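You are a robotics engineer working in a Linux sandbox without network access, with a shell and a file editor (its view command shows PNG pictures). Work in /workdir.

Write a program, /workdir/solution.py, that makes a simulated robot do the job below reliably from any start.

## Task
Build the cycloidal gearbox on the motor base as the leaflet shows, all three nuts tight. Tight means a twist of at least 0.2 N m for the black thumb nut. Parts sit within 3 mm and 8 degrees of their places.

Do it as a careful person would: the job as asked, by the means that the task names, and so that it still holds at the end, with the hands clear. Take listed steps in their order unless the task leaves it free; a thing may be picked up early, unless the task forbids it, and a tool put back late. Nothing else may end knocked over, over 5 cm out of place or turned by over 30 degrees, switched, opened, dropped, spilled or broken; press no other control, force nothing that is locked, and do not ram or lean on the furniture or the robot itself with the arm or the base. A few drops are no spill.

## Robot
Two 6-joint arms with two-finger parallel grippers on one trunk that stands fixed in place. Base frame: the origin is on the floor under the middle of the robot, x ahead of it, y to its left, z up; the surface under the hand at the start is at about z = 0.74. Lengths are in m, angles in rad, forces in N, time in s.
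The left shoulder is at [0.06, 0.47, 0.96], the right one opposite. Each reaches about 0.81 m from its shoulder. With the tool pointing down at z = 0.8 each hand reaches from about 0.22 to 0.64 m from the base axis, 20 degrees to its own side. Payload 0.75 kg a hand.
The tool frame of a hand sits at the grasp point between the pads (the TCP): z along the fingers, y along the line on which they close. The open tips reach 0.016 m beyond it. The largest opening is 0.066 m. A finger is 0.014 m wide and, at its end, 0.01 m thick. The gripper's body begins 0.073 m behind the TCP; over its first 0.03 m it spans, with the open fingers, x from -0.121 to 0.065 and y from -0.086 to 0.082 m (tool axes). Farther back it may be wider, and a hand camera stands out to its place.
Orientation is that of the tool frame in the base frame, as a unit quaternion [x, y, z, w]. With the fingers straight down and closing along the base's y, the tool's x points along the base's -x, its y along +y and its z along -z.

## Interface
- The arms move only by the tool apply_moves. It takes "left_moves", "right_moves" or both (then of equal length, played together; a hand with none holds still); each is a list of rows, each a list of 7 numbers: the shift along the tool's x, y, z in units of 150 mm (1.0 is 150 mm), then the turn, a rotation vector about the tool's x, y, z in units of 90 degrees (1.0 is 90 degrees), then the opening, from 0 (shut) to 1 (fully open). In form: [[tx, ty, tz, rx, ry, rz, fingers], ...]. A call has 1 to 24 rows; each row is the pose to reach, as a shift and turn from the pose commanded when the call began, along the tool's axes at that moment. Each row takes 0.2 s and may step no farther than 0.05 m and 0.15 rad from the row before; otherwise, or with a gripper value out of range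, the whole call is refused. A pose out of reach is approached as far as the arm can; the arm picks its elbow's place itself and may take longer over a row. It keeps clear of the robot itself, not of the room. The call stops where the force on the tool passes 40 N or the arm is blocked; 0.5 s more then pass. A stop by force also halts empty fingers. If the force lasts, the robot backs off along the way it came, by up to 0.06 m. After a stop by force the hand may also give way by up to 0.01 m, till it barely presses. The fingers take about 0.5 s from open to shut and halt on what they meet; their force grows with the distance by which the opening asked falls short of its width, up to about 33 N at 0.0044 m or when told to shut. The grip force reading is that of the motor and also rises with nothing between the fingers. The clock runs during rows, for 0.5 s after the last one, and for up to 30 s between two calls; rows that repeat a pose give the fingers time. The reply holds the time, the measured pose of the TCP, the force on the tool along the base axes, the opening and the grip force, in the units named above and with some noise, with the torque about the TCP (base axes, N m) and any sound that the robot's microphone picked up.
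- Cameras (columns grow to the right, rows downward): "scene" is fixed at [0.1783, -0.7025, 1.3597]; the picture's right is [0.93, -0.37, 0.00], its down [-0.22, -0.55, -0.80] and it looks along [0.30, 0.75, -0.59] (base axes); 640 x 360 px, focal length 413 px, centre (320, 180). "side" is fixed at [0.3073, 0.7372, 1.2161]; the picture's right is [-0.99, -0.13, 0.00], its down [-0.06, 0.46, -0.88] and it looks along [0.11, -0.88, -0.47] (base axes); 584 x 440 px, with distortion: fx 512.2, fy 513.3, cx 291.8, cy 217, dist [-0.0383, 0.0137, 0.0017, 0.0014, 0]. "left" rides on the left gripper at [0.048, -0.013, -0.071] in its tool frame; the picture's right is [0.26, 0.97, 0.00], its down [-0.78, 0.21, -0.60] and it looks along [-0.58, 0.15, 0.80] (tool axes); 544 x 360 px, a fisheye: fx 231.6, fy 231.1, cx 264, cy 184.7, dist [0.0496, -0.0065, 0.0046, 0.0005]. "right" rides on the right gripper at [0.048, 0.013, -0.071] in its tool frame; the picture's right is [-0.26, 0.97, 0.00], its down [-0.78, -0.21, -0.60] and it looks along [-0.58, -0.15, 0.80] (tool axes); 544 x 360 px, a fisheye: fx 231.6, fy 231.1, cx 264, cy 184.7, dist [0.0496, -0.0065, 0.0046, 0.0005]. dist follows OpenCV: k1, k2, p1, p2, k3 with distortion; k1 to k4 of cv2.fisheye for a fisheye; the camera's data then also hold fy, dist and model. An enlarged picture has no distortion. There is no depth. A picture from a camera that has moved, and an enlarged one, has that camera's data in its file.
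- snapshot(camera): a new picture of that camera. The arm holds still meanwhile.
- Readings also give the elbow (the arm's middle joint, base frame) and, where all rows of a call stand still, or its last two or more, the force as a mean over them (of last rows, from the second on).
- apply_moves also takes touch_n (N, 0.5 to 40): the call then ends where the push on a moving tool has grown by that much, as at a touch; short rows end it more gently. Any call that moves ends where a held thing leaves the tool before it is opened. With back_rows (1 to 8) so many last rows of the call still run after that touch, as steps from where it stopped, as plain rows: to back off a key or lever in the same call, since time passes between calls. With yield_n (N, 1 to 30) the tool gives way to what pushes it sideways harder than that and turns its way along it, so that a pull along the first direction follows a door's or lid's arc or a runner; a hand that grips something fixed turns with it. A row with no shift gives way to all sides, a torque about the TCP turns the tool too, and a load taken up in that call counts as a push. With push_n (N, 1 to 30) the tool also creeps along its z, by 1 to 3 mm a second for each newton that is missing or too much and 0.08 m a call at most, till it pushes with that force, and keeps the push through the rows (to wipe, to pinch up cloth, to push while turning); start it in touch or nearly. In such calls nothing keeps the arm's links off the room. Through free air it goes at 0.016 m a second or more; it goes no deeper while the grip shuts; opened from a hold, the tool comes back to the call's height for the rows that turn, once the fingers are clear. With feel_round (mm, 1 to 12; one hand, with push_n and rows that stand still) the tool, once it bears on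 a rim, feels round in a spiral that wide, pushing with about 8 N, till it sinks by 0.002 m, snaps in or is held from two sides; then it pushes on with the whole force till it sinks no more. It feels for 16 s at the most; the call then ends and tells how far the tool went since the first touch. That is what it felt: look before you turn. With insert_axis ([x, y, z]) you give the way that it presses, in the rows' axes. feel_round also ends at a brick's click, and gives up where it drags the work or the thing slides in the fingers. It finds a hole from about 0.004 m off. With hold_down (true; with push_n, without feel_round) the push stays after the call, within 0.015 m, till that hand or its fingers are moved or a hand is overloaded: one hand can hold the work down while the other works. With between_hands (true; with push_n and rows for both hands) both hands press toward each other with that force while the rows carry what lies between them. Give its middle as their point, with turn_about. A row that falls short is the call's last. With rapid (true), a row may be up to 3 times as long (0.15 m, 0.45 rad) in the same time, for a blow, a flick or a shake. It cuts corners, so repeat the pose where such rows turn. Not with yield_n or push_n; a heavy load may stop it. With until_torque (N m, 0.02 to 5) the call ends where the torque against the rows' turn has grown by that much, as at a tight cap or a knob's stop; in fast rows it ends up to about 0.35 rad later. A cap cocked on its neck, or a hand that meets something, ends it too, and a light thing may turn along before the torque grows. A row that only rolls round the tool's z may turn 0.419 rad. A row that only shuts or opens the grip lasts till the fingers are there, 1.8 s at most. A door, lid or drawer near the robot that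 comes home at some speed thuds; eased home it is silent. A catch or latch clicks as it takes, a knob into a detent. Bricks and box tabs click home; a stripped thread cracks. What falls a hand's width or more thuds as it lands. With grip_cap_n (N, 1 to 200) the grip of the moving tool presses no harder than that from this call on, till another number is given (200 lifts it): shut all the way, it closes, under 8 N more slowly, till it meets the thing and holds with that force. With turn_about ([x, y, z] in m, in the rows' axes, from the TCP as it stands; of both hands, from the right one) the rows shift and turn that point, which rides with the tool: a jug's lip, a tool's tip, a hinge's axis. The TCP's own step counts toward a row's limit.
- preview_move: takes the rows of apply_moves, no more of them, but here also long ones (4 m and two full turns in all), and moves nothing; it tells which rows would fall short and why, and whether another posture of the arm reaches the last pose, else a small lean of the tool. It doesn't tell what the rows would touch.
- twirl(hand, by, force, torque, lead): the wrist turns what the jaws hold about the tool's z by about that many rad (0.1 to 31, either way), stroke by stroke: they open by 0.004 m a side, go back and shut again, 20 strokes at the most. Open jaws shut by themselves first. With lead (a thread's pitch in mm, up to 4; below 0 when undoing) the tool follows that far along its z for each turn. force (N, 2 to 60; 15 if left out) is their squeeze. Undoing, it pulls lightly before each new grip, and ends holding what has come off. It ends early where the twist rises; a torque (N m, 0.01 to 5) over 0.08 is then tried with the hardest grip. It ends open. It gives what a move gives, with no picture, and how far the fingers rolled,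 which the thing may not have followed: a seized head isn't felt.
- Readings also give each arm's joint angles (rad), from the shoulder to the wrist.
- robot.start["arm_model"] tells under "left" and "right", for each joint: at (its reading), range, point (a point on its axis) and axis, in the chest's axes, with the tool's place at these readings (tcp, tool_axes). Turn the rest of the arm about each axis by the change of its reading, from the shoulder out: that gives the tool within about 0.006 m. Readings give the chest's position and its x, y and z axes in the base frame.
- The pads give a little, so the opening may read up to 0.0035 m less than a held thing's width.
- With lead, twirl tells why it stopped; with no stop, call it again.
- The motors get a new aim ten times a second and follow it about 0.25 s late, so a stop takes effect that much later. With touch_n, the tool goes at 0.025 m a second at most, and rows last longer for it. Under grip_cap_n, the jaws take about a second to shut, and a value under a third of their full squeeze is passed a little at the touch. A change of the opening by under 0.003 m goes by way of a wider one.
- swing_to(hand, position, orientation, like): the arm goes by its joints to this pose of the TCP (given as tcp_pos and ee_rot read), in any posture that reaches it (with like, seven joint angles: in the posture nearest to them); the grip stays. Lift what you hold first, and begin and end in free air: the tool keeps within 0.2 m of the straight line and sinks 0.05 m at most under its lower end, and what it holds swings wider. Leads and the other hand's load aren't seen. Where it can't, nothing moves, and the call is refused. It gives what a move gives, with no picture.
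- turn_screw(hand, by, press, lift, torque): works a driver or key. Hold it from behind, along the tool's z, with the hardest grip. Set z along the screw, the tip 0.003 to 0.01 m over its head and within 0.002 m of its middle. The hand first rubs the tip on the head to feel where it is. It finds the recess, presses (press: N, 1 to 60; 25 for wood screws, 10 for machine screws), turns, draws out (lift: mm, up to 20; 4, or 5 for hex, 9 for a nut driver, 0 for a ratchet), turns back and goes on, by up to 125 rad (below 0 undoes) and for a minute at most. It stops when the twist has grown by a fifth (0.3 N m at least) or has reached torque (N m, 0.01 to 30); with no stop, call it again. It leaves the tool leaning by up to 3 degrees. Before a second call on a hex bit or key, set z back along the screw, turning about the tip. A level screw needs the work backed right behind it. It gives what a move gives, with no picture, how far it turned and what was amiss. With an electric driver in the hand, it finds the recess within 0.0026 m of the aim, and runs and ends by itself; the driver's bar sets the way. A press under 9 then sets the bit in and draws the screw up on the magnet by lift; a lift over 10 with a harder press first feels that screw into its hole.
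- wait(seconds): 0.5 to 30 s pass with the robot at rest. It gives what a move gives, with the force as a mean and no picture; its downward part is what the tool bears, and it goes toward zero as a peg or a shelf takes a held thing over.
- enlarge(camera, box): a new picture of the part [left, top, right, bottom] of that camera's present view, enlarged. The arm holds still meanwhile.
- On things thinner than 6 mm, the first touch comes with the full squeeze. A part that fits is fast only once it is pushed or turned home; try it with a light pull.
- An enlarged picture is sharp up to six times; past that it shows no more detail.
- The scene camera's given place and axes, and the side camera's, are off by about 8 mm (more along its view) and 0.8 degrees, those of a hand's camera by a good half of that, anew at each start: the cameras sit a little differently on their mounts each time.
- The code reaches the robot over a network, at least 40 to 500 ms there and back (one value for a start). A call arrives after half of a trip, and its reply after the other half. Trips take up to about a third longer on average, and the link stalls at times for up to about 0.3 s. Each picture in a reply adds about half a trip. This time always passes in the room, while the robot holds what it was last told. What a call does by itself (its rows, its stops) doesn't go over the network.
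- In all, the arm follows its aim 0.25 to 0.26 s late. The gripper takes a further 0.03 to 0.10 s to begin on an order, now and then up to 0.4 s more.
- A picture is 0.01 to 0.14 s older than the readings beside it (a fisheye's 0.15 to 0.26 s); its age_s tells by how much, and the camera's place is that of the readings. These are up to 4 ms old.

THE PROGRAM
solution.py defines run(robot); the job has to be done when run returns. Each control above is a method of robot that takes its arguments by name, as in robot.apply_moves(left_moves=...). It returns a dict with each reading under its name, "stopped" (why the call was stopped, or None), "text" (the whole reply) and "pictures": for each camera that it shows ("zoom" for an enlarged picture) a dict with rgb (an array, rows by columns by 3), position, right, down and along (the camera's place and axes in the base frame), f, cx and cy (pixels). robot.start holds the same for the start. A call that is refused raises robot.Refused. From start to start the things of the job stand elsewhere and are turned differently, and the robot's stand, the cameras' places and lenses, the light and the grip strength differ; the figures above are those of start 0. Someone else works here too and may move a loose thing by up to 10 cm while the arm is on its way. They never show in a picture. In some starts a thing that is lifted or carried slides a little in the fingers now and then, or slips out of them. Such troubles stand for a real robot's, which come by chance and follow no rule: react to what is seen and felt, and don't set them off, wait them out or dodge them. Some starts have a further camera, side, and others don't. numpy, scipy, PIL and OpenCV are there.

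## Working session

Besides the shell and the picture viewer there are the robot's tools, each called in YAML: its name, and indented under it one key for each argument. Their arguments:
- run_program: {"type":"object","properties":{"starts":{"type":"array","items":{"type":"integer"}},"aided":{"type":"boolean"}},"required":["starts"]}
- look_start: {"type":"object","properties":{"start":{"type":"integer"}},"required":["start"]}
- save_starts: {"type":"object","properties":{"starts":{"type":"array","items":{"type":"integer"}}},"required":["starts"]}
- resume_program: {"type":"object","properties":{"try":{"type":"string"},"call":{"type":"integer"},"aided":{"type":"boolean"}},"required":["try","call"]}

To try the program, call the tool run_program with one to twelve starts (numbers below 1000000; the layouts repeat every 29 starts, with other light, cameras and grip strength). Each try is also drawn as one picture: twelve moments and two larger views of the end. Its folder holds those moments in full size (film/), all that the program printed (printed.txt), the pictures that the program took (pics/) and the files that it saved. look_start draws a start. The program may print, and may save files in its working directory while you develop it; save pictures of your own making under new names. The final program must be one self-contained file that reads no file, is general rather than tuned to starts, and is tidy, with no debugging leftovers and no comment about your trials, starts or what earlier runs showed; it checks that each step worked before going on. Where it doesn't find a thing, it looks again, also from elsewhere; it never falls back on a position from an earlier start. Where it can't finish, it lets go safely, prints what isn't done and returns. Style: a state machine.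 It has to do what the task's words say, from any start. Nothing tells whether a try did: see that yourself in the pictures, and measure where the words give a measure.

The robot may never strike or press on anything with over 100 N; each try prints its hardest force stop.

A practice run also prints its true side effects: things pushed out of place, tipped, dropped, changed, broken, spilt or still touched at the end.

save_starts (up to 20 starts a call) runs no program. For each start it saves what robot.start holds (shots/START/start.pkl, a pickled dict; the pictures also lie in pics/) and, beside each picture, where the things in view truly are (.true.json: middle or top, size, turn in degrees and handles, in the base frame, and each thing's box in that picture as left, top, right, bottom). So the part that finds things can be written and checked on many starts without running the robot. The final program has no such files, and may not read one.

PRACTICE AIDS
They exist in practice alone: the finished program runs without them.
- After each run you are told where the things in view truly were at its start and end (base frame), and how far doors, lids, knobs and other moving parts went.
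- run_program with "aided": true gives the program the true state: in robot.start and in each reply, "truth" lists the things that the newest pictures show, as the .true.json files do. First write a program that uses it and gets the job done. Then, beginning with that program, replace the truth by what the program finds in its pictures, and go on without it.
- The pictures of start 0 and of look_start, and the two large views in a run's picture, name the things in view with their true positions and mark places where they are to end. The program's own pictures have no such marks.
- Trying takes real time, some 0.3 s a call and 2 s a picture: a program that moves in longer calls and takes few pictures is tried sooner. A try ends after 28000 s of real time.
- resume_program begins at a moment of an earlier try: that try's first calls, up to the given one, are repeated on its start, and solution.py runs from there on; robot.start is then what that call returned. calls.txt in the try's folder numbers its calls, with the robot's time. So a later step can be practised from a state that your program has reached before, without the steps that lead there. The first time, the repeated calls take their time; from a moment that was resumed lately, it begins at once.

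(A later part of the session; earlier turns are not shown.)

```bash
cd /workdir && cat src/g_job.py
```

```text
# ---------------------------------------------------------------- the job

# Camera places for the left arm, mirrored for the right: to find the base, and from the base to learn the arm's errors.
FIRST_EYES = np.array([[0.2, 0.05, 1.1], [0.26, 0.16, 1.12], [0.24, -0.06, 1.08]])
ROUND_EYES = np.array([[-0.21, 0.19, 0.27], [-0.03, 0.3, 0.27], [0.11, 0.2, 0.26], [-0.13, -0.03, 0.2], [-0.06, 0.13, 0.17]])
# From the middle of the station, with the hand's heading and tilt: to look over the table.
TABLE_EYES = [([-0.11, 0.1, 0.28], 0.0, -0.12), ([0.03, 0.13, 0.28], 0.3, -0.05),
              ([0.08, 0.33, 0.28], -1.4, 0.0), ([-0.04, 0.33, 0.28], -1.7, 0.0)]
SURE, LIKELY = 0.6, 0.42
SETBACKS_PER_PART, STOPS_PER_PART = 12, 10
# The opening round a nut and the angles of the strokes: to run it down, and to tighten it.
SPINNING_WIDTH, LONG_STROKE = 0.036, 5.35
TIGHTENING_WIDTH, SHORT_STROKE = 0.044, 1.4
MOST_STROKES = 45
# The readings of the twist in a short stroke, and in N m those of a nut that bears on the cover or is tight.
READINGS, BEARING, TIGHT = 11, 0.15, 0.22


class Job:
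    """The state machine. Each state is a method that returns the next one."""

    def __init__(self, robot):
        self.robot = robot
        self.arms = [Arm(robot, name) for name in ("right", "left")]
        self.steps = leaflet_steps()
        self.gearbox = base_shape()
        self.base = self.view = self.seen = self.station = self.clutter = None
        self.views, self.close_ups, self.loose, self.built = [], [], [], []
        self.refuted, self.mishaps, self.twists = [], [], []
        self.thing = self.seat = self.route = self.grip = self.held = self.goal = self.height = None
        self.unchecked = False
        self.setbacks = self.stops = self.surveys = self.sunk = self.strokes = 0

    def run(self):
        state = self.prepare
        while state:
            try:
                state = state()
            except (Trouble, self.robot.Refused) as trouble:
                print("Setback:", trouble)
                self.setbacks += 1
                state = self.recover if self.setbacks <= SETBACKS_PER_PART else self.give_up

    # States: getting to know the station.

    def prepare(self):
        """Learns where the base is and how each arm errs."""
        for arm in self.arms:
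            self.arm = arm
            arm.swing(arm.rest_pose())
            arm.parked = True
        for arm in self.arms:
            self.use(arm)
            self.calibrate_arm(arm)
            self.overlook(arm, self.base.p)
        self.station = self.base.p
        return self.take_stock

    def survey(self):
        """Finds the base again and looks over it and the table anew, each time from a little elsewhere."""
        self.surveys += 1
        self.views, self.close_ups = [], []
        for arm in sorted(self.arms, key=lambda other: other is not self.arm):
            self.use(arm)
            arm.opening = 1.0
            for eye in ROUND_EYES[[0, 2]]:
                arm.visit(arm.gaze(self.base.p + eye * [1, arm.side, 1], self.base.p))
                self.views.append((arm, arm.photograph()))
                if len(self.views) == 1:
                    self.relocate_base(self.views[0][1])
                self.take_close_up()
            self.overlook(arm, self.station + np.r_[polar(0.025, 2.4 * self.surveys), 0])
        missing = self.steps and len(self.things(self.steps[0][0].kind)) < len(self.steps[0])
        return self.search_gearbox if missing else self.take_stock

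    def search_gearbox(self):
        """Looks whether the missing part has come to rest on the gearbox, perhaps in a seat."""
        seats = self.steps[0]
        fit = find_on_gearbox(self.close_ups, seats, self.base, placed(self.gearbox.solids, self.base))
        found = clearest(seats[0].kind, [(fit.score, fit.pose)], self.refuted, SURE)
        if not found:
            return self.take_stock
        for seat in seats:
            if seat.holds(self.base.inverse() @ fit.pose):
                self.seat, self.goal, self.unchecked = seat, seat.pose, True
                return self.revisit
        self.loose.append(Thing(seats[0].kind, seats[0].kind.settled(fit.pose)))
        return self.take_stock

    def take_stock(self):
        """Finds the parts that are still needed in the wide views. One that has caused a setback may have toppled."""
        top = TableTop([arm.register(view) for arm, view in self.views], self.station, placed(BASE_DRUMS, self.base))
        self.clutter = top.clutter
        for kind in KINDS:
            known = [thing for thing in self.things(kind) if thing.pose.p[2] < TABLE + PLATE / 2]
            before, self.loose = self.occupied(), [thing for thing in self.loose if thing not in known]
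            wanted = sum(seat.kind is kind for step in self.steps for seat in step) - len(self.things(kind))
            if wanted > 0:
                sought = self.setbacks > 0 and kind is self.steps[0][0].kind
                matches = [(1.0, thing.pose) for thing in known] + top.standing(kind, self.occupied())
                matches += top.lying(kind, before) if sought else []
                self.loose += clearest(kind, matches, self.refuted, 0.7 if sought else 0.9)[:wanted]
        if self.unchecked and len(self.things(self.seat.kind)) < len(self.steps[0]):
            return self.revisit
        self.unchecked = False
        return self.choose

    # States: fetching a part.

    def choose(self):
        """Pairs the parts of the leaflet's next step with their seats, and takes the easiest pair. Strays go first."""
        if not self.steps:
            return self.finish
        seats = self.steps[0]
        kind = seats[0].kind
        things = self.things(kind)
        if not things:
            raise Trouble("no %s is found" % kind.name)
        things = [thing for thing in things if thing.toppled or thing.pose.p[2] > TABLE + PLATE / 2] or things
        starts = [self.stance(thing) for thing in things]
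        routes = [Route(self.arms, self.room(), kind, self.base @ seat.pose) for seat in seats]
        costs = np.array([[min((start.costs + route.seat.prospects()).min(), 6) + 0.01 * min(start.costs.min(), 99)
                           for route in routes] for start in starts])
        row, column = min(zip(*linear_sum_assignment(costs)), key=lambda pair: costs[pair])
        self.thing, self.seat, self.route = things[row], seats[column], routes[column]
        try:
            arm, self.grip = self.planner().choose_grip(starts[row])
        except Trouble:
            self.refute()
            raise
        self.use(arm)
        return self.approach

    def approach(self):
        """Looks at the part from just above. What that shows may call for another grip, and so another look."""
        for _ in range(4):
            self.arm.opening = (self.thing.kind.grip_width + OPEN_BY) / SPAN
            self.arm.travel(self.over_thing(max(0.02, 0.062 - self.thing.kind.height)))
            self.examine(0.015, fit_fallen if self.surveys else fit_resting)
            arm, self.grip = self.planner().choose_grip(self.stance(self.thing), self.arm)
            if arm is self.arm and length(self.over_thing(0).minus(arm.tool)[3:]) < 0.2:
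                return self.take
            self.use(arm)
        raise Trouble("the %s looks different from each side" % self.thing.kind.name)

    def take(self):
        arm, thing = self.arm, self.thing
        arm.go((self.over_thing(0.007), 0.05))
        self.examine(0.005, fit_resting)
        arm.descend(self.over_thing(0.005), thing.pose @ self.grip, 0.02)
        arm.set_width(0)
        self.loose.remove(thing)
        self.held, self.sunk, self.strokes = arm.tool.inverse() @ thing.pose, 0, 0
        arm.lift(0.04)
        return self.bring

    def bring(self):
        """Sees how the part lies in the fingers, and carries it to where that grip serves best."""
        self.check_hold()
        spin, self.goal = self.planner().choose_goal(self.arm, self.held.inverse())
        if spin is None:
            self.arm.travel(self.holding(self.goal, 0.06))
            return self.set_down
        self.goal = self.seat.pose @ spin
        self.arm.travel(self.holding(self.base @ self.goal, max(0.066, self.seat.entry + 0.015) - self.goal.p[2]))
        return self.insert

    def set_down(self):
        """Puts the part on the table, to be gripped anew."""
        kind = self.thing.kind
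        self.check_hold()
        if self.touch_down(self.goal) > 0.007:
            raise Trouble("the %s does not reach the table" % kind.name)
        self.loose.append(Thing(kind, kind.settled(self.goal)))
        self.let_go(OPEN_BY)
        self.stops += 1
        if self.stops > STOPS_PER_PART:
            raise Trouble("no grip on the %s serves" % kind.name)
        return self.choose

    # States: building a part in.

    def insert(self):
        """Lines the part up with its seat by sight, and lowers it."""
        arm, height = self.arm, self.seat.entry - self.goal.p[2]
        arm.go((self.holding(self.sight(with_hold=True) @ self.goal, height + 0.007), 0.025))
        self.lower(self.sight() @ self.goal, height + 0.003)
        held, seat = self.held, self.sight(with_hold=True) @ self.goal
        short = max((seat.inverse() @ arm.tool @ way).p[2] for way in (held, self.held))
        if short > self.seat.drop:
            raise Trouble("the %s stops %.0f mm short of its seat" % (self.thing.kind.name, short / MM))
        self.unchecked = True
        self.let_go(RELEASE_BY)
        return self.inspect

    def inspect(self):
        fit = self.measure()
        if self.height > self.goal.p[2] + 0.7 * self.seat.drop:
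            self.loose.append(Thing(self.seat.kind, fit.pose))
            self.unchecked = False
            raise Trouble("the %s does not stay down on its seat" % self.seat.kind.name)
        return self.screw if self.seat.kind is NUT else self.complete

    def revisit(self):
        """Looks at a seat from another side, after a setback with its part."""
        stance = Stance(self.arms, self.room(), self.seat.kind, self.base @ self.goal, is_seat=True)
        costs = stance.costs + 0.5 * np.cos(HEADINGS - 2.1 * self.setbacks)
        which, row, column = np.unravel_index(costs.argmin(), costs.shape)
        self.use(self.arms[which])
        self.arm.opening = (self.seat.kind.grip_width + 2 * OPEN_BY) / SPAN
        self.arm.travel((stance.pose @ grip_on(self.seat.kind, HEADINGS[column], TILTS[row])).shifted(UP * 0.06))
        return self.inspect

    def screw(self):
        """Runs the nut down toward the cover with long strokes of the wrist and a light grip."""
        spanner = self.approach_nut(SPINNING_WIDTH, 0)
        arm, before, sink = self.arm, self.height, LONG_STROKE / (2 * np.pi) * NUT_PITCH
        count = int((self.thread_left() - spanner.spinning_ends()) / sink)
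        if count < 1:
            return self.tighten
        arm.descend(spanner.spinning().shifted(UP * 0.02), spanner.spinning(), 0.03)
        arm.steady()
        wound = spanner.spinning() @ Pose(R=rot_z(-LONG_STROKE / 2))
        for stroke in range(count):
            arm.roll(-LONG_STROKE * (1 if stroke else 0.5))
            if length(arm.tool.p - wound.p) > 0.0025:
                arm.settle(wound)
                arm.steady()
            self.grip_nut(14)
            self.sunk += sink
            arm.roll(LONG_STROKE)
            arm.set_width(SPINNING_WIDTH)
        arm.roll(-LONG_STROKE / 2)
        arm.lift(0.025)
        self.measure()
        if before - self.height < 0.3 * count * sink - 0.0003:
            raise Trouble("the nut does not run down its stud")
        return self.screw if self.thread_left() - spanner.spinning_ends() > sink else self.tighten

    def tighten(self):
        """Turns the nut a short stroke with the hardest grip, until the twist has stood high for a while."""
        spanner = self.approach_nut(TIGHTENING_WIDTH, SHORT_STROKE / 2)
        arm, sink, highest = self.arm, SHORT_STROKE / (2 * np.pi) * NUT_PITCH, max(self.twists, default=0)
        strain = np.clip(np.subtract(self.twists, BEARING), 0, 0.08).sum()
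        if strain > 2 and highest >= TIGHT and self.height < NUT_HOME + 0.0015:
            print("A nut is tight, at a twist of %.2f N m." % highest)
            return self.complete
        self.strokes += 1
        if self.strokes > MOST_STROKES:
            raise Trouble("the nut does not get tight")
        stages = 1 if self.thread_left() > 1.5 * sink and highest < BEARING else READINGS
        angles = np.linspace(-0.5, 0.5, stages + 1) * SHORT_STROKE
        arm.descend(spanner.tightening(angles[0]).shifted(UP * 0.02), spanner.tightening(angles[0]), 0.1)
        arm.steady()
        self.grip_nut(200)
        self.sunk += sink
        for start, end in zip(angles, angles[1:]):
            rows = (4 if max(self.twists, default=0) > BEARING else 1) * READINGS // stages
            arm.sweep([spanner.tightening(angle) for angle in np.linspace(start, end, rows + 1)])
            self.twists.append(arm.twist())
        arm.set_width(TIGHTENING_WIDTH)
        arm.go((spanner.tightening(end).shifted(UP * 0.02), 0.05), (spanner.hovering(), 0.1))
        return self.tighten

    def complete(self):
        pose = self.goal.shifted(UP * (NUT_HOME - self.goal.p[2])) if self.seat.kind is NUT else self.goal
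        self.built.append(Thing(self.seat.kind, pose))
        self.gearbox.include(self.seat.kind.shape, pose)
        self.steps[0].remove(self.seat)
        self.steps = [step for step in self.steps if step]
        self.setbacks, self.stops, self.unchecked, self.mishaps, self.twists = 0, 0, False, [], []
        return self.choose

    # States: setbacks and the end.

    def recover(self):
        """Gets the hand clear and picks the job up where it stands."""
        self.mishaps.append(self.arm.tool)
        self.twists = []
        self.back_off()
        if self.station is None:
            return self.prepare
        if self.held:
            return self.bring if self.setbacks % 3 else self.put_aside
        return self.revisit if self.unchecked and self.setbacks % 3 else self.survey

    def put_aside(self):
        """Puts what the hand holds down on a free place, by feel."""
        if self.held:
            self.route.avoid_seat(self.stance(self.thing))
            goal = self.planner().choose_goal(self.arm, self.held.inverse())[1]
            self.arm.travel(self.holding(goal, 0.06))
            self.touch_down(goal)
            self.let_go(OPEN_BY)
        return self.survey

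    def give_up(self):
        for action in (self.back_off, self.put_aside, self.back_off, *(arm.park for arm in self.arms)):
            try:
                action()
            except (Trouble, self.robot.Refused) as trouble:
                print("While stopping:", trouble)
        print("Not done:", ", ".join("%d x %s" % (len(step), step[0].kind.name) for step in self.steps) or "clearing the hands")

    def finish(self):
        for arm in self.arms:
            self.arm = arm
            arm.park()
        print("The gearbox is built and its three nuts are tight.")

    # Looking.

    def calibrate_arm(self, arm):
        """Finds the base and sights it, and the fingers, from all round."""
        mirror = np.array([1, arm.side, 1])
        for eye in FIRST_EYES:
            arm.visit(arm.gaze(eye * mirror, self.base.p if self.base else [0.45, -0.03, 0.8], 0.15), 1.0)
            if not arm.sighted("fingers"):
                self.learn(*find_fingers(arm), "fingers")
            self.views.append((arm, arm.photograph()))
            ring = find_ring(self.views[-1][1])
            view = arm.photograph((ring.p, 0.075))
            self.learn(view, fit_base(view, ring), "base")
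            if arm.sighted("base"):
                break
        else:
            raise Trouble("the motor base is not found")
        for eye in ROUND_EYES:
            arm.visit(arm.gaze(self.base.p + eye * mirror, self.base.p))
            if arm.sighted("fingers") < 2:
                self.learn(*find_fingers(arm), "fingers")
            self.views.append((arm, arm.photograph()))
            view = arm.photograph((self.base.p, 0.085))
            self.learn(view, fit_roughly_known(view, BASE, [self.base], 0.04), "base")
        if arm.sighted("base") < 4 or not arm.sighted("fingers"):
            raise Trouble("the %s camera does not see well enough" % arm.name)

    def learn(self, view, fit, landmark):
        if fit.score > SURE and fit.count > (200 if landmark == "base" else 60):
            self.arm.note(view, fit, landmark)
            if landmark == "base":
                self.base = calibrate(self.arms, self.base or fit.pose)
            else:
                calibrate([self.arm], self.base or Pose())

    def overlook(self, arm, middle):
        for eye, heading, tilt in TABLE_EYES:
            arm.visit(arm.eye_at(middle + np.multiply(eye, [1, arm.side, 1]), leaning(heading * arm.side, tilt)))
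            self.views.append((arm, arm.photograph()))

    def relocate_base(self, wide_view):
        fit = fit_roughly_known(self.arm.photograph((self.base.p, 0.085)), self.gearbox, [self.base], 0.012)
        if fit.score < SURE:
            guess = scan(self.gearbox, [wide_view], [self.base], grid(0.13, 0.004), 0.003)[0]
            turns = [guess @ Pose(R=rot_z(angle)) for angle in np.arange(0, 2 * np.pi, 0.06)]
            moved = fit_roughly_known(self.arm.photograph((guess.p, 0.085)), self.gearbox, turns, 0.009)
            fit = moved if moved.score > fit.score + 0.05 else fit
        if fit.score < LIKELY:
            raise Trouble("the motor base is not found")
        self.base = standing(fit.pose.p, fit.pose.yaw)

    def take_close_up(self):
        """Keeps a view of the gearbox, placed by the gearbox itself, in which only the edges of other things count."""
        view = self.arm.photograph((self.base.p + UP * 0.015, 0.08))
        fit = fit_roughly_known(view, self.gearbox, [self.base], 0.012)
        if fit.score > LIKELY:
            view.pose = self.base @ fit.pose.inverse() @ view.pose
        view.discount(self.gearbox, self.base)
        self.close_ups.append(view)

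    def examine(self, reach, fitter):
        thing = self.thing
        fit = fitter(self.arm.photograph(thing.ball(reach)), thing, reach, placed(self.gearbox.solids, self.base))
        if fit.score < 0.4 + thing.kind.clarity / 2:
            self.refute()
            raise Trouble("the %s is not where it was seen" % thing.kind.name)
        thing.pose = thing.kind.settled(fit.pose)

    def refute(self):
        self.loose.remove(self.thing)
        self.refuted.append(self.thing)

    def check_hold(self, view=None):
        """Makes sure that the part is still in the fingers, and measures how it lies there."""
        arm, kind = self.arm, self.thing.kind
        if not arm.grips(kind.grip_width):
            raise Trouble("the %s is not in the fingers" % kind.name)
        view = view or arm.photograph(Thing(kind, arm.tool @ self.held).ball(0.01))
        if kind.radius < kind.grip_width / 2 + MM:
            view = arm.between_fingers(view)
        fit = fit_gripped(view, kind, arm.tool, self.held, placed(self.gearbox.solids, self.base))
        if fit.score < LIKELY:
            raise Trouble("the %s is not seen in the fingers" % kind.name)
        self.held = arm.tool.inverse() @ fit.pose

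    def sight(self, with_hold=False):
        """Takes one picture of the gearbox and of what the hand holds. Returns the base's pose in it."""
        arm, balls, solids = self.arm, [(self.base.p + UP * 0.01, 0.062)], []
        if self.held:
            balls.append(Thing(self.thing.kind, arm.tool @ self.held).ball(0.0))
        self.view = arm.photograph(*balls)
        if with_hold:
            self.check_hold(self.view)
        if self.held:
            solids = placed(self.thing.kind.shape.solids + np.array([0, 0, 0.0015, 0, 0]), arm.tool @ self.held)
        fit = fit_gearbox(self.view, self.gearbox, self.base, solids)
        if fit.score < LIKELY:
            raise Trouble("the base is not where it was seen")
        self.base = standing(fit.pose.p, fit.pose.yaw)
        return fit.pose

    def measure(self):
        """Fits the part on its seat, and so finds its height over the base."""
        self.seen = self.sight()
        fit = fit_seated(self.view, self.seat.kind, self.seen @ self.goal, placed(self.gearbox.solids, self.seen))
        if fit.score < LIKELY:
            raise Trouble("the %s is not seen on its seat" % self.seat.kind.name)
        self.height = self.seen.inverse()(fit.pose.p)[2]
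        return fit

    # Helpers.

    def things(self, kind):
        return [thing for thing in self.loose if thing.kind is kind]

    def occupied(self, without=None):
        """Points all over the gearbox and the loose parts."""
        on_base = np.concatenate([rings(BASE_DRUMS), *(thing.points() for thing in self.built)])
        return np.concatenate([self.base(on_base), *(thing.points() for thing in self.loose if thing is not without)])

    def room(self, without=None):
        return Room(self.station, np.r_[self.occupied(without), self.clutter], self.mishaps)

    def planner(self):
        return Righting(self.arms, self.room(without=self.thing), self.thing.kind) if self.thing.toppled else self.route

    def stance(self, thing):
        return Stance(self.arms, self.room(without=thing), thing.kind, thing.pose)

    def use(self, arm):
        """Only one arm is over the table at a time."""
        if arm is not self.arm:
            self.arm.park()
        self.arm = arm

    def over_thing(self, clearance):
        """The gripping pose, raised till the fingertips are so far over the part."""
        tool = self.thing.pose @ self.grip
        return tool.shifted(UP * (self.thing.points()[:, 2].max() + clearance - tool(TIP * MM)[2]))

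    def holding(self, pose, height):
        """The tool's pose that holds the part so far over a pose."""
        return pose.shifted(height * (pose.R[:, 2] if pose.lean < 0.1 else UP)) @ self.held.inverse()

    def lower(self, pose, height):
        """Lowers the part from a height to a little under its seat, in short stages as long as it follows.

        Where it sticks on the way, a small circle eases it in."""
        circle = np.c_[np.r_[polar(0.0025, np.arange(10) * np.pi / 4), [[0, 0]]], np.zeros(11)]
        self.arm.go((self.holding(pose, height), 0.01))
        for stage in np.linspace(height, -0.003, int((height + 0.003) / 0.0055) + 2)[1:]:
            miss = self.arm.go((self.holding(pose, stage), 0.015))[2]
            if min(miss, stage + miss) > 0.003:
                miss = self.arm.go(*((self.holding(pose.shifted(shift), stage), 0.01) for shift in circle))[2]
            if miss > 0.005:
                return

    def touch_down(self, pose):
        """Lowers the part till it meets something. Returns at what height over the pose that was."""
        self.arm.go((self.holding(pose, 0.016), 0.05))
        for stage in np.arange(0.008, -0.01, -0.004):
            miss = self.arm.go((self.holding(pose, stage), 0.015))[2]
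            if miss > 0.003:
                break
        return stage + miss

    def let_go(self, play):
        kind, self.held = self.thing.kind, None
        self.arm.set_width(kind.grip_width + play)
        self.arm.lift(kind.height - kind.grip_height + 0.025)

    def approach_nut(self, width, swing):
        """Goes over the nut on its stud and measures it. Returns the way to turn it."""
        home = [*self.goal.p[:2], NUT_HOME]
        spanner = Spanner(self.arms, self.base(home), swing)
        self.use(spanner.arm)
        self.arm.opening = width / SPAN
        self.arm.travel(spanner.hovering())
        self.measure()
        spanner.home = self.seen(home)
        return spanner

    def thread_left(self):
        """How far the nut has yet to sink: by the strokes made, unless it is seen to stand clearly higher."""
        return max(self.goal.p[2] - self.sunk, self.height - 0.0005) - NUT_HOME

    def grip_nut(self, force):
        self.arm.set_width(0, force)
        if not self.arm.grips(NUT.grip_width):
            raise Trouble("the fingers do not close on the nut")

    def back_off(self):
        """Lets go of anything but a part that is being carried, and raises the hand."""
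        arm = self.arm
        arm.read(self.robot.wait(seconds=0.5))
        if self.held and not arm.grips(self.thing.kind.grip_width):
            self.held = None
        if not self.held and arm.opening == 0:
            arm.set_width(arm.width + 0.008)
        arm.withdraw()


def run(robot):
    Job(robot).run()
```

```bash
cd /workdir && cat src/e_find.py src/f_plan.py
```

```text
# ---------------------------------------------------------------- finding things

# How far off, in mm, an edge may lie in each round of a close fit.
FINE = (1, 0.6, 0.3, 0.15)


def find_ring(view):
    """Looks all over a view for the base's ring of seven dark holes."""
    step = 0.002
    plane = np.stack(np.meshgrid(np.arange(0.15, 0.8, step), np.arange(-0.45, 0.45, step), TABLE + PLATE,
                                 indexing="ij"), -1)[:, :, 0]
    pixels = view.project(plane)
    top = view.sample(view.tones(), pixels).mean(-1)
    dark = np.clip(cv2.GaussianBlur(top, (0, 0), 4) - cv2.GaussianBlur(top, (0, 0), 1.3), -0.1, 0.15) * view.shows(pixels)
    dark -= cv2.GaussianBlur(dark, (0, 0), 4)
    rings = []
    for size in (0.92, 0.96, 1.0, 1.04, 1.08):
        for yaw in np.arange(-4, 5) * 2 * np.pi / 63:
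            holes = np.round(HOLES @ rot_z(yaw)[:2, :2].T * size * MM / step).astype(int)
            darkness = np.array([np.roll(dark, -hole, (0, 1)) for hole in holes])
            darkness = darkness.mean(0) - 0.7 * darkness.std(0)
            middle = plane.reshape(-1, 3)[darkness.argmax()]
            rings.append((darkness.max(), Pose(view.pose.p + (middle - view.pose.p) / size, rot_z(yaw))))
    return max(rings, key=lambda found: found[0])[1]


def fit_base(view, ring):
    """The ring of holes is the same after a seventh of a turn: the posts tell which turn is right."""
    fits = [Fit(BASE, [view], ring @ Pose(R=rot_z(k * 2 * np.pi / 7)), [0.01] * 3 + [0.06] * 3, (2.5, 2, 1.5, 1, 0.7, 0.4))
            for k in range(7)]
    return max(fits, key=lambda fit: fit.score)


def fit_roughly_known(view, shape, guesses, reach):
    """Fits the base within reach of one of some guesses."""
    guess = scan(shape, [view], guesses, grid(reach, 0.003), 0.003)[0]
    guess = Fit(shape, [view], guess, [0.01] * 3 + [0.05] * 3, (3, 2.5, 2, 1.5, 1, 0.7)).pose
    return Fit(shape, [view], guess, [0.005] * 3 + [0.03] * 3, (0.7, 0.4, 0.25))


def fit_gearbox(view, shape, guess, solids):
    """Fits the base with all that is on it. Where it fits badly or has moved, it is also sought round about."""
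    def refined(pose):
        return Fit(shape, [view], pose, [0.004] * 3 + [0.015] * 3, (2.5, 2, 1.5, 1, 0.6, 0.3, 0.2), solids)

    near = refined(guess)
    if near.score > 0.55 and length(near.pose.p - guess.p) < 0.003:
        return near
    turns = [guess @ Pose(R=rot_z(angle)) for angle in np.arange(-5, 6) * 0.04]
    far = refined(scan(shape, [view], turns, grid(0.015, 0.002), 0.0015, solids)[0])
    return far if far.score > near.score + 0.01 else near


def find_fingers(arm):
    """Fits the fingertips in their own hand's camera."""
    view = arm.photograph((arm.tool(UP * 0.012), arm.width / 2 + 0.014))
    view.pose = arm.mount()
    view.covered[:] = 0
    shape = fingers_shape(arm.width)
    shifts = np.concatenate([grid(0.014, 0.001) + [0, 0, z] for z in np.arange(-0.018, 0.019, 0.0015)])
    guess = scan(shape, [view], [Pose()], shifts, 0.001)[0]
    return view, Fit(shape, [view], guess, [0.005] * 3 + [0.01] * 3, (1, 0.6, 0.3, 0.2))


def fit_turned(view, kind, fit, spread, solids):
    """The fit, or a new one where the part's marks show clearly better at another turn about its axis."""
    marks, poses = kind.shape.marks(), [fit.pose @ spin for spin in kind.spins(0.03)]
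    votes = [edge_votes(view, marks, pose, grid(0.0003, 0.0003), 0.0003, solids, 400) for pose in poses]
    scores = np.array([(strength - 0.15 * count).max() for strength, count in votes])
    if scores.max() < scores[0] + max(3, 0.25 * scores.max()):
        return fit
    return Fit(kind.shape, [view], poses[scores.argmax()], spread, FINE[1:], solids)


def prior_along(axes, spread):
    """The prior of a fit whose spreads hold along these axes."""
    axes = np.kron(np.eye(2), axes)
    return axes @ np.diag(np.power(spread, -2)) @ axes.T


def fit_resting(view, thing, reach, solids):
    """Fits a part that rests within reach of where it is thought to be."""
    kind, wobble = thing.kind, 0.05 if thing.toppled else 0.01
    spread = np.array([0.003, 0.003, 0.002, wobble, wobble, 0.001])
    pose = scan(kind.shape, [view], [thing.pose], grid(reach, 0.001), 0.001, solids)[0]
    if kind.symmetry:
        pose = Fit(kind.shape, [view], pose, prior_along(pose.R, spread), (1, 0.6), solids).pose
        pose = scan(kind.shape, [view], [pose @ spin for spin in kind.spins(0.07)], grid(0.001, 0.0005), 0.0004, solids)[0]
        spread[5] = 0.1
    prior = prior_along(pose.R, spread)
    return fit_turned(view, kind, Fit(kind.shape, [view], pose, prior, FINE, solids), prior, solids)


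def fit_fallen(view, thing, reach, solids):
    """Fits a part that may have come to rest in another way than it is thought to."""
    kind, fits = thing.kind, [fit_resting(view, thing, reach, solids)]
    for group in kind.attitudes(0.13, thing.pose.bearing if thing.toppled else np.pi) if kind.rests else ():
        poses = [kind.resting(kind.footing(thing.pose), axes) for axes in group]
        pose = scan(kind.shape, [view], poses, grid(reach, 0.0012), 0.001, solids)[0]
        fits.append(fit_resting(view, Thing(kind, pose), 0.002, solids))
    return max(fits, key=lambda fit: fit.score + 0.01 * fit.pose.R[:, 2] @ thing.pose.R[:, 2])


def fit_gripped(view, kind, tool, held, solids):
    """Fits a part between the fingers. It can only have slid, or swung about the line on which they close."""
    axis = held.R[:, 2] * [1, 0, 1] / length(held.R[::2, 2])
    guess = tool @ Pose(held.p * [1, 0, 1], turn(np.cross(held.R[:, 2], axis)) @ held.R)
    axes = tool.R @ np.array([np.cross([0, 1, 0], axis), [0, 1, 0], axis]).T
    prior = prior_along(axes, [0.002, 0.0004, 0.002, 0.01, 0.04, 0.05 if kind.symmetry else 0.001])
    pivot = Pose(UP * kind.grip_height)
    swung = [(guess @ pivot).nudged(np.r_[0, 0, 0, axes[:, 1] * angle]) @ pivot.inverse() for angle in np.arange(-9, 10) * 0.06]
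    slides = grid(0.008, 0.001)[:, [0, 2, 1]] * [0.6, 0, 1] @ axes.T
    slid = sorted((scan(kind.shape, [view], [pose], slides, 0.0005, solids) for pose in swung), key=lambda found: -found[1])
    fits = [Fit(kind.shape, [view], pose, prior, FINE, solids) for pose, _ in [(guess, 0), *slid[:4]]]
    best = max(fits, key=lambda fit: fit.score - length(fit.pose.minus(guess).reshape(2, 3)) @ [4, 0.2])
    return fit_turned(view, kind, best, prior, solids)


def fit_seated(view, kind, seat, solids):
    """Fits a part that is on its seat, or stuck somewhere above it."""
    raised = scan(kind.shape, [view], [seat], np.arange(-0.008, 0.03, 0.0005)[:, None] * seat.R[:, 2], 0.0005, solids)[0]
    spread = [0.0003, 0.0003, 0.002, 0.01, 0.01, 0.02 if kind.symmetry else 0.001]
    fits = [Fit(kind.shape, [view], pose, spread, (1, 0.6, 0.3, 0.2), solids) for pose in (seat, raised)]
    return max(fits, key=lambda fit: fit.score - 5 * length(fit.pose.p - seat.p))


def match_upright(views, kind, footing, reach, solids):
    """How clearly a part's edges show near a footing in views from afar, and in which pose."""
    poses = [Pose(footing) @ spin for spin in kind.spins(7 if kind is CAM else 0.15)]
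    pose, score = scan(kind.shape, views, poses, grid(reach, 0.0015), 0.001, solids)
    return score / kind.clarity, pose


def match_toppled(views, kind, footing, reach, solids):
    """The same for a part that has fallen over. Edges that go on beyond its ends belong to something else."""
    poses = [kind.resting(footing, axes) for group in list(kind.attitudes(5 * MM / kind.size))[1:] for axes in group]
    pose = scan(kind.shape, views[:4], poses, grid(reach, 0.003), 0.002, solids, 50)[0]
    poses = [kind.resting(kind.footing(pose), rot_z(k * 2 * MM / kind.size) @ pose.R) for k in (-1, 0, 1)]
    pose, score = scan(kind.shape, views, poses, grid(0.003, 0.001), 0.001, solids)
    ends = np.outer([-2.2, 2.2], np.r_[polar(kind.size, pose.bearing), 0])
    return (score - max(scan(kind.shape, views, [pose], ends, 0.001, solids)[1], 0)) / kind.clarity, pose


def find_on_gearbox(views, seats, base, solids):
    """The best fit, in close views, of a part that may have fallen onto the gearbox or into one of its seats."""
    kind, fits = seats[0].kind, []
    matches = [match(views, kind, footing, 0.011, solids) for footing in base(grid(0.062, 0.015) + UP * seats[0].floor)
               for match in (match_upright, match_toppled)[:2 if kind.rests else 1]]
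    poses = [pose for _, pose in sorted(matches, key=lambda found: -found[0])[:5]]
    for seat in seats:
        rises = np.arange(-0.006, seat.entry - seat.pose.p[2] + 0.003, 0.001)[:, None] * UP
        poses.append(scan(kind.shape, views, [base @ seat.pose @ spin for spin in kind.spins(0.1)], rises, 0.001, solids)[0])
    for pose in poses:
        prior = prior_along(pose.R, [0.003, 0.003, 0.003, 0.1, 0.1, 0.1 if kind.symmetry else 0.001])
        fits.append(Fit(kind.shape, views, pose, prior, (1.5, 1, 0.6, 0.3), solids))
    return max(fits, key=lambda fit: fit.score * fit.count / (fit.count + 50))


class TableTop:
    """What some views show on the table. Their median, seen from straight above, tells where to look closer."""

    STEP = 0.002
    WOOD = np.array([0.23, 0.01, -0.35])

    def __init__(self, views, station, solids):
        self.views, self.solids = views, solids
        xs, ys = np.arange(-0.215, 0.275, self.STEP), np.arange(-0.345, 0.415, self.STEP)
        self.places = np.stack(np.meshgrid(station[0] + xs, station[1] + ys, TABLE + 0.013, indexing="ij"), -1)[:, :, 0]
        layers, details = [], []
        for view in views:
            pixels = view.project(self.places)
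            seen = view.shows(pixels) & (length(self.places - view.pose.p) < 0.55)
            seen[seen] = ~hidden(self.places[seen], view.pose.p, solids[:1])
            tones = view.sample(view.tones(), pixels)
            layers.append(np.ma.array(tones - np.median(tones[seen], 0), mask=np.repeat(~seen, 3)))
            detail = cv2.GaussianBlur(length(tones - cv2.GaussianBlur(tones, (0, 0), 2.5)), (0, 0), 1.5)
            details.append(np.ma.array(detail, mask=cv2.erode(np.uint8(seen), np.ones((7, 7))) == 0))
        self.tones, self.detail = (np.float32(np.ma.median(np.ma.array(maps), 0).filled(0)) for maps in (layers, details))
        self.clutter = self.find_clutter()

    def find_clutter(self):
        """Points on top of wooden things, such as the roller holder, and of the neighbours' orange ones."""
        red, green, blue = np.moveaxis(self.tones, -1, 0)
        wood, orange = np.uint8(length(self.tones - self.WOOD) < 0.22), np.uint8((red > green + 0.45) & (green > blue + 0.4))
        for operation in (cv2.MORPH_CLOSE, cv2.MORPH_OPEN):
            wood = cv2.morphologyEx(wood, operation, np.ones((9, 9)), borderValue=0)
        return np.concatenate([self.places[::3, ::3][cv2.dilate(mask, np.ones((3, 3)))[::3, ::3] > 0] + UP * rise
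                               for mask, rise in ((wood, 0.005), (orange, 0.005), (orange, 0.015))])

    def peaks(self, image, radius, allowed=True):
        """Places where an image is higher than at a radius to all sides, the most marked first."""
        shifts = np.round(polar((radius + 0.011) / self.STEP, np.arange(6) * np.pi / 6)).astype(int)
        around = [(np.roll(image, shift, (0, 1)) + np.roll(image, -shift, (0, 1))) / 2 for shift in shifts]
        marked = np.float32(image - np.sort(around, 0)[-2:].mean(0))
        peaks = (marked == cv2.dilate(marked, np.ones((9, 9)))) & (marked > 0.08) & allowed
        peaks = np.pad(peaks[3:-6, 3:-10], ((3, 6), (3, 10)))
        return self.places[peaks][np.argsort(-marked[peaks])]

    def tinted_spots(self, kind):
        tones = cv2.GaussianBlur(self.tones, (0, 0), kind.grip_width / 3 / self.STEP)
        shade = np.clip((tones - kind.tint).mean(-1, keepdims=True), -0.4, 0)
        alike = length(tones - shade - kind.tint) < max(0.6, 0.5 * length(kind.tint))
        return self.peaks(tones @ kind.tint / (kind.tint @ kind.tint), kind.radius, alike)

    def busy_spots(self, kind):
        return self.peaks(cv2.GaussianBlur(np.log(self.detail + 0.01), (0, 0), kind.size / 4 / self.STEP), kind.size)

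    def matches(self, kind, taken, spots, match):
        """Clarities and poses of a kind at spots that no other thing takes. A small part counts for less on clutter."""
        for spot in [spot for spot in spots if length(taken[:, :2] - spot[:2]).min() > 0.008][:4 + int(0.18 / kind.radius)]:
            views = [view for view in self.views
                     if view.shows(view.project(spot[None]))[0] and not hidden(spot[None], view.pose.p, self.solids)[0]]
            views = sorted(views, key=lambda view: length(view.pose.p - spot))[:6]
            if views:
                clarity, pose = match(views, kind, np.r_[spot[:2], TABLE], 0.005 + kind.height / 5, self.solids)
                cluttered = length(self.clutter[:, :2] - kind.middle(pose)[:2]).min(initial=1) < 0.008 + 0.007 * pose.lean
                yield clarity * (0.75 if cluttered and kind.radius < 0.02 else 1), pose

    def standing(self, kind, taken):
        return list(self.matches(kind, taken, self.tinted_spots(kind), match_upright))

    def lying(self, kind, taken):
        return list(self.matches(kind, taken, self.busy_spots(kind), match_toppled)) if kind.rests else []


def clearest(kind, matches, refuted, least):
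    """The distinct things among some matches, best first. One counts for less each time that a look has refuted it."""
    def credit(found):
        return found[0] * 0.75 ** sum(other.kind is kind and length(other.pose.p - found[1].p) < 0.012 for other in refuted)

    things = []
    for clarity, pose in sorted(matches, key=credit, reverse=True):
        apart = all(length(kind.middle(pose) - kind.middle(thing.pose)) > kind.radius + 0.008 for thing in things)
        if apart and credit((clarity, pose)) > least:
            things.append(Thing(kind, pose))
    return things


# ---------------------------------------------------------------- room for the hand

class Room:
    """What stands at the station, as points, and the tool poses at which something has gone wrong."""

    def __init__(self, station, points, mishaps):
        self.origin, self.points, self.mishaps = np.r_[station[:2], TABLE], points, mishaps

    def doubt(self, tool):
        ways = [tool.minus(mishap) / [0.02, 0.02, 0.1, 0.3, 0.3, 0.3] for mishap in self.mishaps]
        return 0.8 * sum(np.exp(-way @ way) for way in ways)

    def free_places(self, radius):
        """Places on the table that leave room round a part, the handiest first."""
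        places = self.origin + grid(0.24, 0.02)
        places = places[abs(places[:, 0] - self.origin[0] + 0.005) < 0.16 - radius / 2]
        gaps = np.array([length(self.points[:, :2] - place[:2]).min() for place in places]) - radius
        chosen = []
        for k in np.argsort(length(places[:, :2] - [0.33, 0]) - 5 * np.minimum(gaps, 0.04)):
            if gaps[k] > 0.015 and all(length(places[k] - other) > 0.07 for other in chosen):
                chosen.append(places[k])
        return chosen


class Hand:
    """The hand's bulk at one opening."""

    def __init__(self, width):
        pieces = [*finger_hulls(width), *BODY]
        planes = [np.unique(ConvexHull(piece).equations.round(6), axis=0) for piece in pieces]
        self.firsts = np.cumsum([0] + [len(faces) for faces in planes[:-1]])
        self.planes, self.corners = np.concatenate(planes), np.concatenate(pieces)

    def crowding(self, room, tool):
        """A cost that rises steeply as the hand nears a thing, the table or the station's bounds."""
        points = tool.inverse()(room.points)
        near = points[(abs(points - [-0.02, 0, -0.11]) < [0.11, 0.09, 0.14]).all(1)]
        ahead, aside, up = (tool(self.corners) - room.origin).T
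        heights = near @ self.planes[:, :3].T + self.planes[:, 3]
        things = np.maximum.reduceat(heights, self.firsts, 1).min(initial=min(up.min() + 0.004, 0.014))
        leaflet = (0.22 - ahead) * 0.87 + up * 0.5
        neighbours = np.maximum(0.35 - abs(aside), up - 0.22)
        bounds = min(leaflet.min(), neighbours.min())
        return np.exp(min(2 - things / 0.002, 9)) + np.exp(min(-1 - bounds / 0.015, 9))


# ---------------------------------------------------------------- choosing grips

HEADINGS = np.arange(36) * np.pi / 18
TILTS = np.arange(-2, 11) / 10
OPEN_BY, RELEASE_BY = 0.012, 0.005
REGRIP_COST = 1.5


def grip_on(kind, heading, tilt, rise=0.0):
    """The tool's pose in the axes of the part that it grips."""
    axes = leaning(heading, tilt)
    return Pose(UP * (kind.grip_height + 0.003 * abs(tilt) + rise) - axes @ TIP * MM, axes)


def spun(steps):
    return Pose(R=rot_z(HEADINGS[steps]))


class Stance:
    """A part at one pose, with the cost of each grip on it by arm, tilt and heading.

    onward is what it costs to go on from here, for each turn that the part may be put down in."""

    def __init__(self, arms, room, kind, pose, is_seat=False):
        self.room, self.pose, self.is_seat = room, pose, is_seat
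        self.hand = Hand(kind.grip_width + (RELEASE_BY if is_seat else OPEN_BY))
        grips = [[grip_on(kind, heading, tilt) for heading in HEADINGS] for tilt in TILTS]
        self.costs = np.array([[[self.cost(arm, grip) for grip in row] for row in grips] for arm in arms])
        self.onward = np.where(np.arange(len(HEADINGS)) * kind.symmetry % len(HEADINGS) == 0, 0, np.inf)

    def cost(self, arm, grip):
        tool = self.pose @ grip
        strain = arm.strain(tool)
        if strain == np.inf:
            return strain
        slant = np.arccos(np.clip(-tool.R[2, 2], -1, 1))
        poor_view = 2 * slant ** 2 + 4 * max(0, tool.R[2, 0]) + 25 * self.is_seat * max(0, slant - 0.4) ** 2
        return (strain + 0.3 * arm.strain(tool.shifted(UP * 0.07)) + poor_view
                + self.hand.crowding(self.room, tool) + self.room.doubt(tool))

    def turned(self, steps):
        """The costs for the part turned by so many heading steps."""
        return np.roll(self.costs, -steps, -1)

    def prospects(self):
        """For each grip, the least cost of putting the part here and going on."""
        return np.min([self.turned(steps) + cost for steps, cost in enumerate(self.onward)], 0)


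class Route:
    """Where a part may be carried: to its seat, or where that is awkward to a stop on the table for a new grip."""

    def __init__(self, arms, room, kind, seat):
        self.arms, self.room, self.kind = arms, room, kind
        self.seat = Stance(arms, room, kind, seat, is_seat=True)
        self.ends, self.has_stops = [self.seat], False

    def add_stops(self):
        for place in [] if self.has_stops else self.room.free_places(self.kind.radius)[:6]:
            stop, prospects = Stance(self.arms, self.room, self.kind, Pose(place)), self.seat.prospects()
            stop.onward = [REGRIP_COST + min((stop.turned(k) + prospects).min(), 99) for k in range(len(HEADINGS))]
            self.ends.append(stop)
        self.has_stops = True

    def avoid_seat(self, source):
        """Leaves only places on the table: the stops, and as a last resort the one that the part came from."""
        self.add_stops()
        source.onward += 10
        self.ends = [end for end in [*self.ends, source] if end.pose.p[2] < TABLE + PLATE / 2]

    def choose_grip(self, start, arm_there=None):
        """The arm and the grip to take the part with. An arm that is there already rather stays as it is."""
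        if arm_there:
            axes = start.pose.R.T @ arm_there.tool.R
            start.costs += [[[0.1 * length(turn_of(leaning(heading, tilt) @ axes.T)) if arm is arm_there else 0.5
                              for heading in HEADINGS] for tilt in TILTS] for arm in self.arms]
        if (start.costs + self.seat.prospects()).min() > 3:
            self.add_stops()
        ways = [(start.costs + end.turned(steps) + cost, end, steps) for end in self.ends for steps, cost in enumerate(end.onward)]
        costs, end, steps = min(ways, key=lambda way: way[0].min(), default=(np.array(np.inf), None, 0))
        if costs.min() == np.inf:
            raise Trouble("the %s is out of reach" % self.kind.name)
        which, row, column = np.unravel_index(costs.argmin(), costs.shape)
        arm, first = self.arms[which], np.array([HEADINGS[column], TILTS[row], 0.0])

        def total(x):
            grip = grip_on(self.kind, *x)
            return min(start.cost(arm, grip) + end.cost(arm, spun(steps) @ grip) + 200 * x[2], 1e5)

        highest = self.kind.height - self.kind.grip_height - 0.007
        best = minimize(total, first, method="Nelder-Mead", bounds=[(None, None), (None, None), (0, highest)],
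                        options={"initial_simplex": first + np.r_[[[0, 0, 0]], np.diag([0.08, 0.05, highest / 2])], "maxfev": 80})
        if best.fun > 60:
            raise Trouble("there is no room to grip the %s" % self.kind.name)
        return arm, grip_on(self.kind, *best.x)

    def choose_goal(self, arm, grip):
        """For the grip as it turned out: the part's turn on its seat, or None and its pose at a stop."""
        for _ in range(2):
            ways = [(end.cost(arm, spun(steps) @ grip) + cost, end, spun(steps))
                    for end in self.ends for steps, cost in enumerate(end.onward) if cost < np.inf]
            cost, end, spin = min(ways, key=lambda way: way[0], default=(np.inf, None, None))
            if cost < 5:
                break
            self.add_stops()
        if cost > 200:
            raise Trouble("there is no place to put the %s" % self.kind.name)
        return (spin, None) if end.is_seat else (None, end.pose @ spin)


class Righting:
    """Carries a toppled part to a free place and stands it up, or lays it down there in a way that helps toward that."""

    def __init__(self, arms, room, kind):
        self.arms, self.room, self.kind = arms, room, kind
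        self.hand, self.places = Hand(kind.grip_width + OPEN_BY), room.free_places(kind.radius)[:5]
        # The leans to let go at, with their costs. All but a roller rock upright from a slight one.
        self.leans = [(0, 0), *[(0.2, 2)] * (kind is not ROLLER), *((lean, 6 + 3 * lean) for lean in kind.rests)]

    def cost(self, arm, tool):
        strain = arm.strain(tool) + 0.3 * arm.strain(tool.shifted(UP * 0.07))
        if strain == np.inf:
            return strain
        return strain + self.hand.crowding(self.room, tool) + self.room.doubt(tool) + 2 * (1 + tool.R[2, 2])

    def reach_for(self, pose, heading, tilt):
        """The tool's pose with the fingertips as far past the part's axis as what it lies on allows."""
        axes, middle = leaning(heading, tilt), pose(UP * (self.kind.grip_height + 0.0035))
        room_below = middle[2] - self.kind.footing(pose)[2] - 0.001 - 0.005 * abs(np.sin(tilt))
        return Pose(middle + axes @ (UP * min(room_below / np.cos(tilt), 0.004) - TIP * MM), axes)

    def choose_grip(self, start, arm_there=None):
        pose, ways, onward = start.pose, [], {}
        headings = HEADINGS if abs(pose.R[2, 2]) > 0.99 else (pose.bearing, pose.bearing + np.pi)
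        for arm, heading, tilt in itertools.product(self.arms, headings, np.arange(-7, 10) / 10):
            tool = self.reach_for(pose, heading, tilt)
            change = 0.3 * length(tool.minus(arm.tool)[3:]) if arm is arm_there else 1.0
            ways.append((self.cost(arm, tool) + change * bool(arm_there), arm, pose.inverse() @ tool))
        best = (60, None, None)
        for cost, arm, grip in sorted(ways, key=lambda way: way[0]):
            if cost < best[0]:
                slant = (arm, *grip.R[2].round(2))
                onward[slant] = onward.get(slant) or self.put_down(arm, grip)[0]
                best = min(best, (cost + onward[slant], arm, grip), key=lambda way: way[0])
        if best[1] is None:
            raise Trouble("there is no room to grip the fallen %s" % self.kind.name)
        return best[1:]

    def put_down(self, arm, grip):
        """The least cost of putting the part down with this grip, and its pose then."""
        best, upright = (np.inf, None), np.arctan2(-grip.R[2, 0], -grip.R[2, 2])
        for lean, cost in self.leans:
            for tilt, place, heading in itertools.product(wrap(upright + np.unique([-lean, lean])), self.places, HEADINGS[::2]):
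                if abs(tilt) < 1.15 and cost < best[0]:
                    goal = self.kind.resting(place, leaning(heading, tilt) @ grip.R.T)
                    awkward = np.sin(lean) * (1 + np.cos(goal.bearing - arm.heading(place)))
                    best = min(best, (cost + awkward + self.cost(arm, goal @ grip), goal), key=lambda way: way[0])
        return best

    def choose_goal(self, arm, grip):
        cost, goal = self.put_down(arm, grip)
        if cost > 200:
            raise Trouble("there is no place to put the %s" % self.kind.name)
        return None, goal


class Spanner:
    """The arm, and its most upright poses, to swing so far either way about a nut that will be tight at a point."""

    def __init__(self, arms, home, swing):
        self.home, ways = home, []
        for self.arm, self.tilt in itertools.product(arms, np.arange(0, 0.95, 0.02)):
            poses = [self.hovering(), *(self.tightening(angle).shifted(UP * 0.01) for angle in (-swing, swing))]
            ways.append((sum(map(self.arm.strain, poses)) + 20 * self.tilt ** 2, self.arm, self.tilt))
        cost, self.arm, self.tilt = min(ways, key=lambda way: way[0])
        if cost == np.inf:
            raise Trouble("a stud is out of reach")

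    def pose(self, angle, grip_height, tip_height):
        """The tool's axis crosses the nut's at one height over its foot, and the fingertips are at another."""
        axes = leaning(self.arm.heading(self.home) - angle, self.tilt)
        beyond = (grip_height - tip_height) / np.cos(self.tilt)
        return Pose(self.home + UP * grip_height + axes[:, 2] * (beyond - TIP[2] * MM), axes)

    def spinning(self):
        """For rolling the wrist, with the open fingers clear of the cover all round."""
        return self.pose(0, 0.0135, 0.0075 + 0.007 * self.tilt)

    def spinning_ends(self):
        """How high over its seat the nut gets too low for the fingers of a leaning hand to hold it all round."""
        return max(0.0, 0.02 * self.tilt - 0.0047)

    def tightening(self, angle):
        """For a firm grip, turned clockwise about the nut's own axis."""
        return self.pose(angle, 0.0105, 0.004 + 0.005 * self.tilt)

    def hovering(self):
        return self.pose(0, 0.0135, 0.0085).shifted(UP * 0.025)
```

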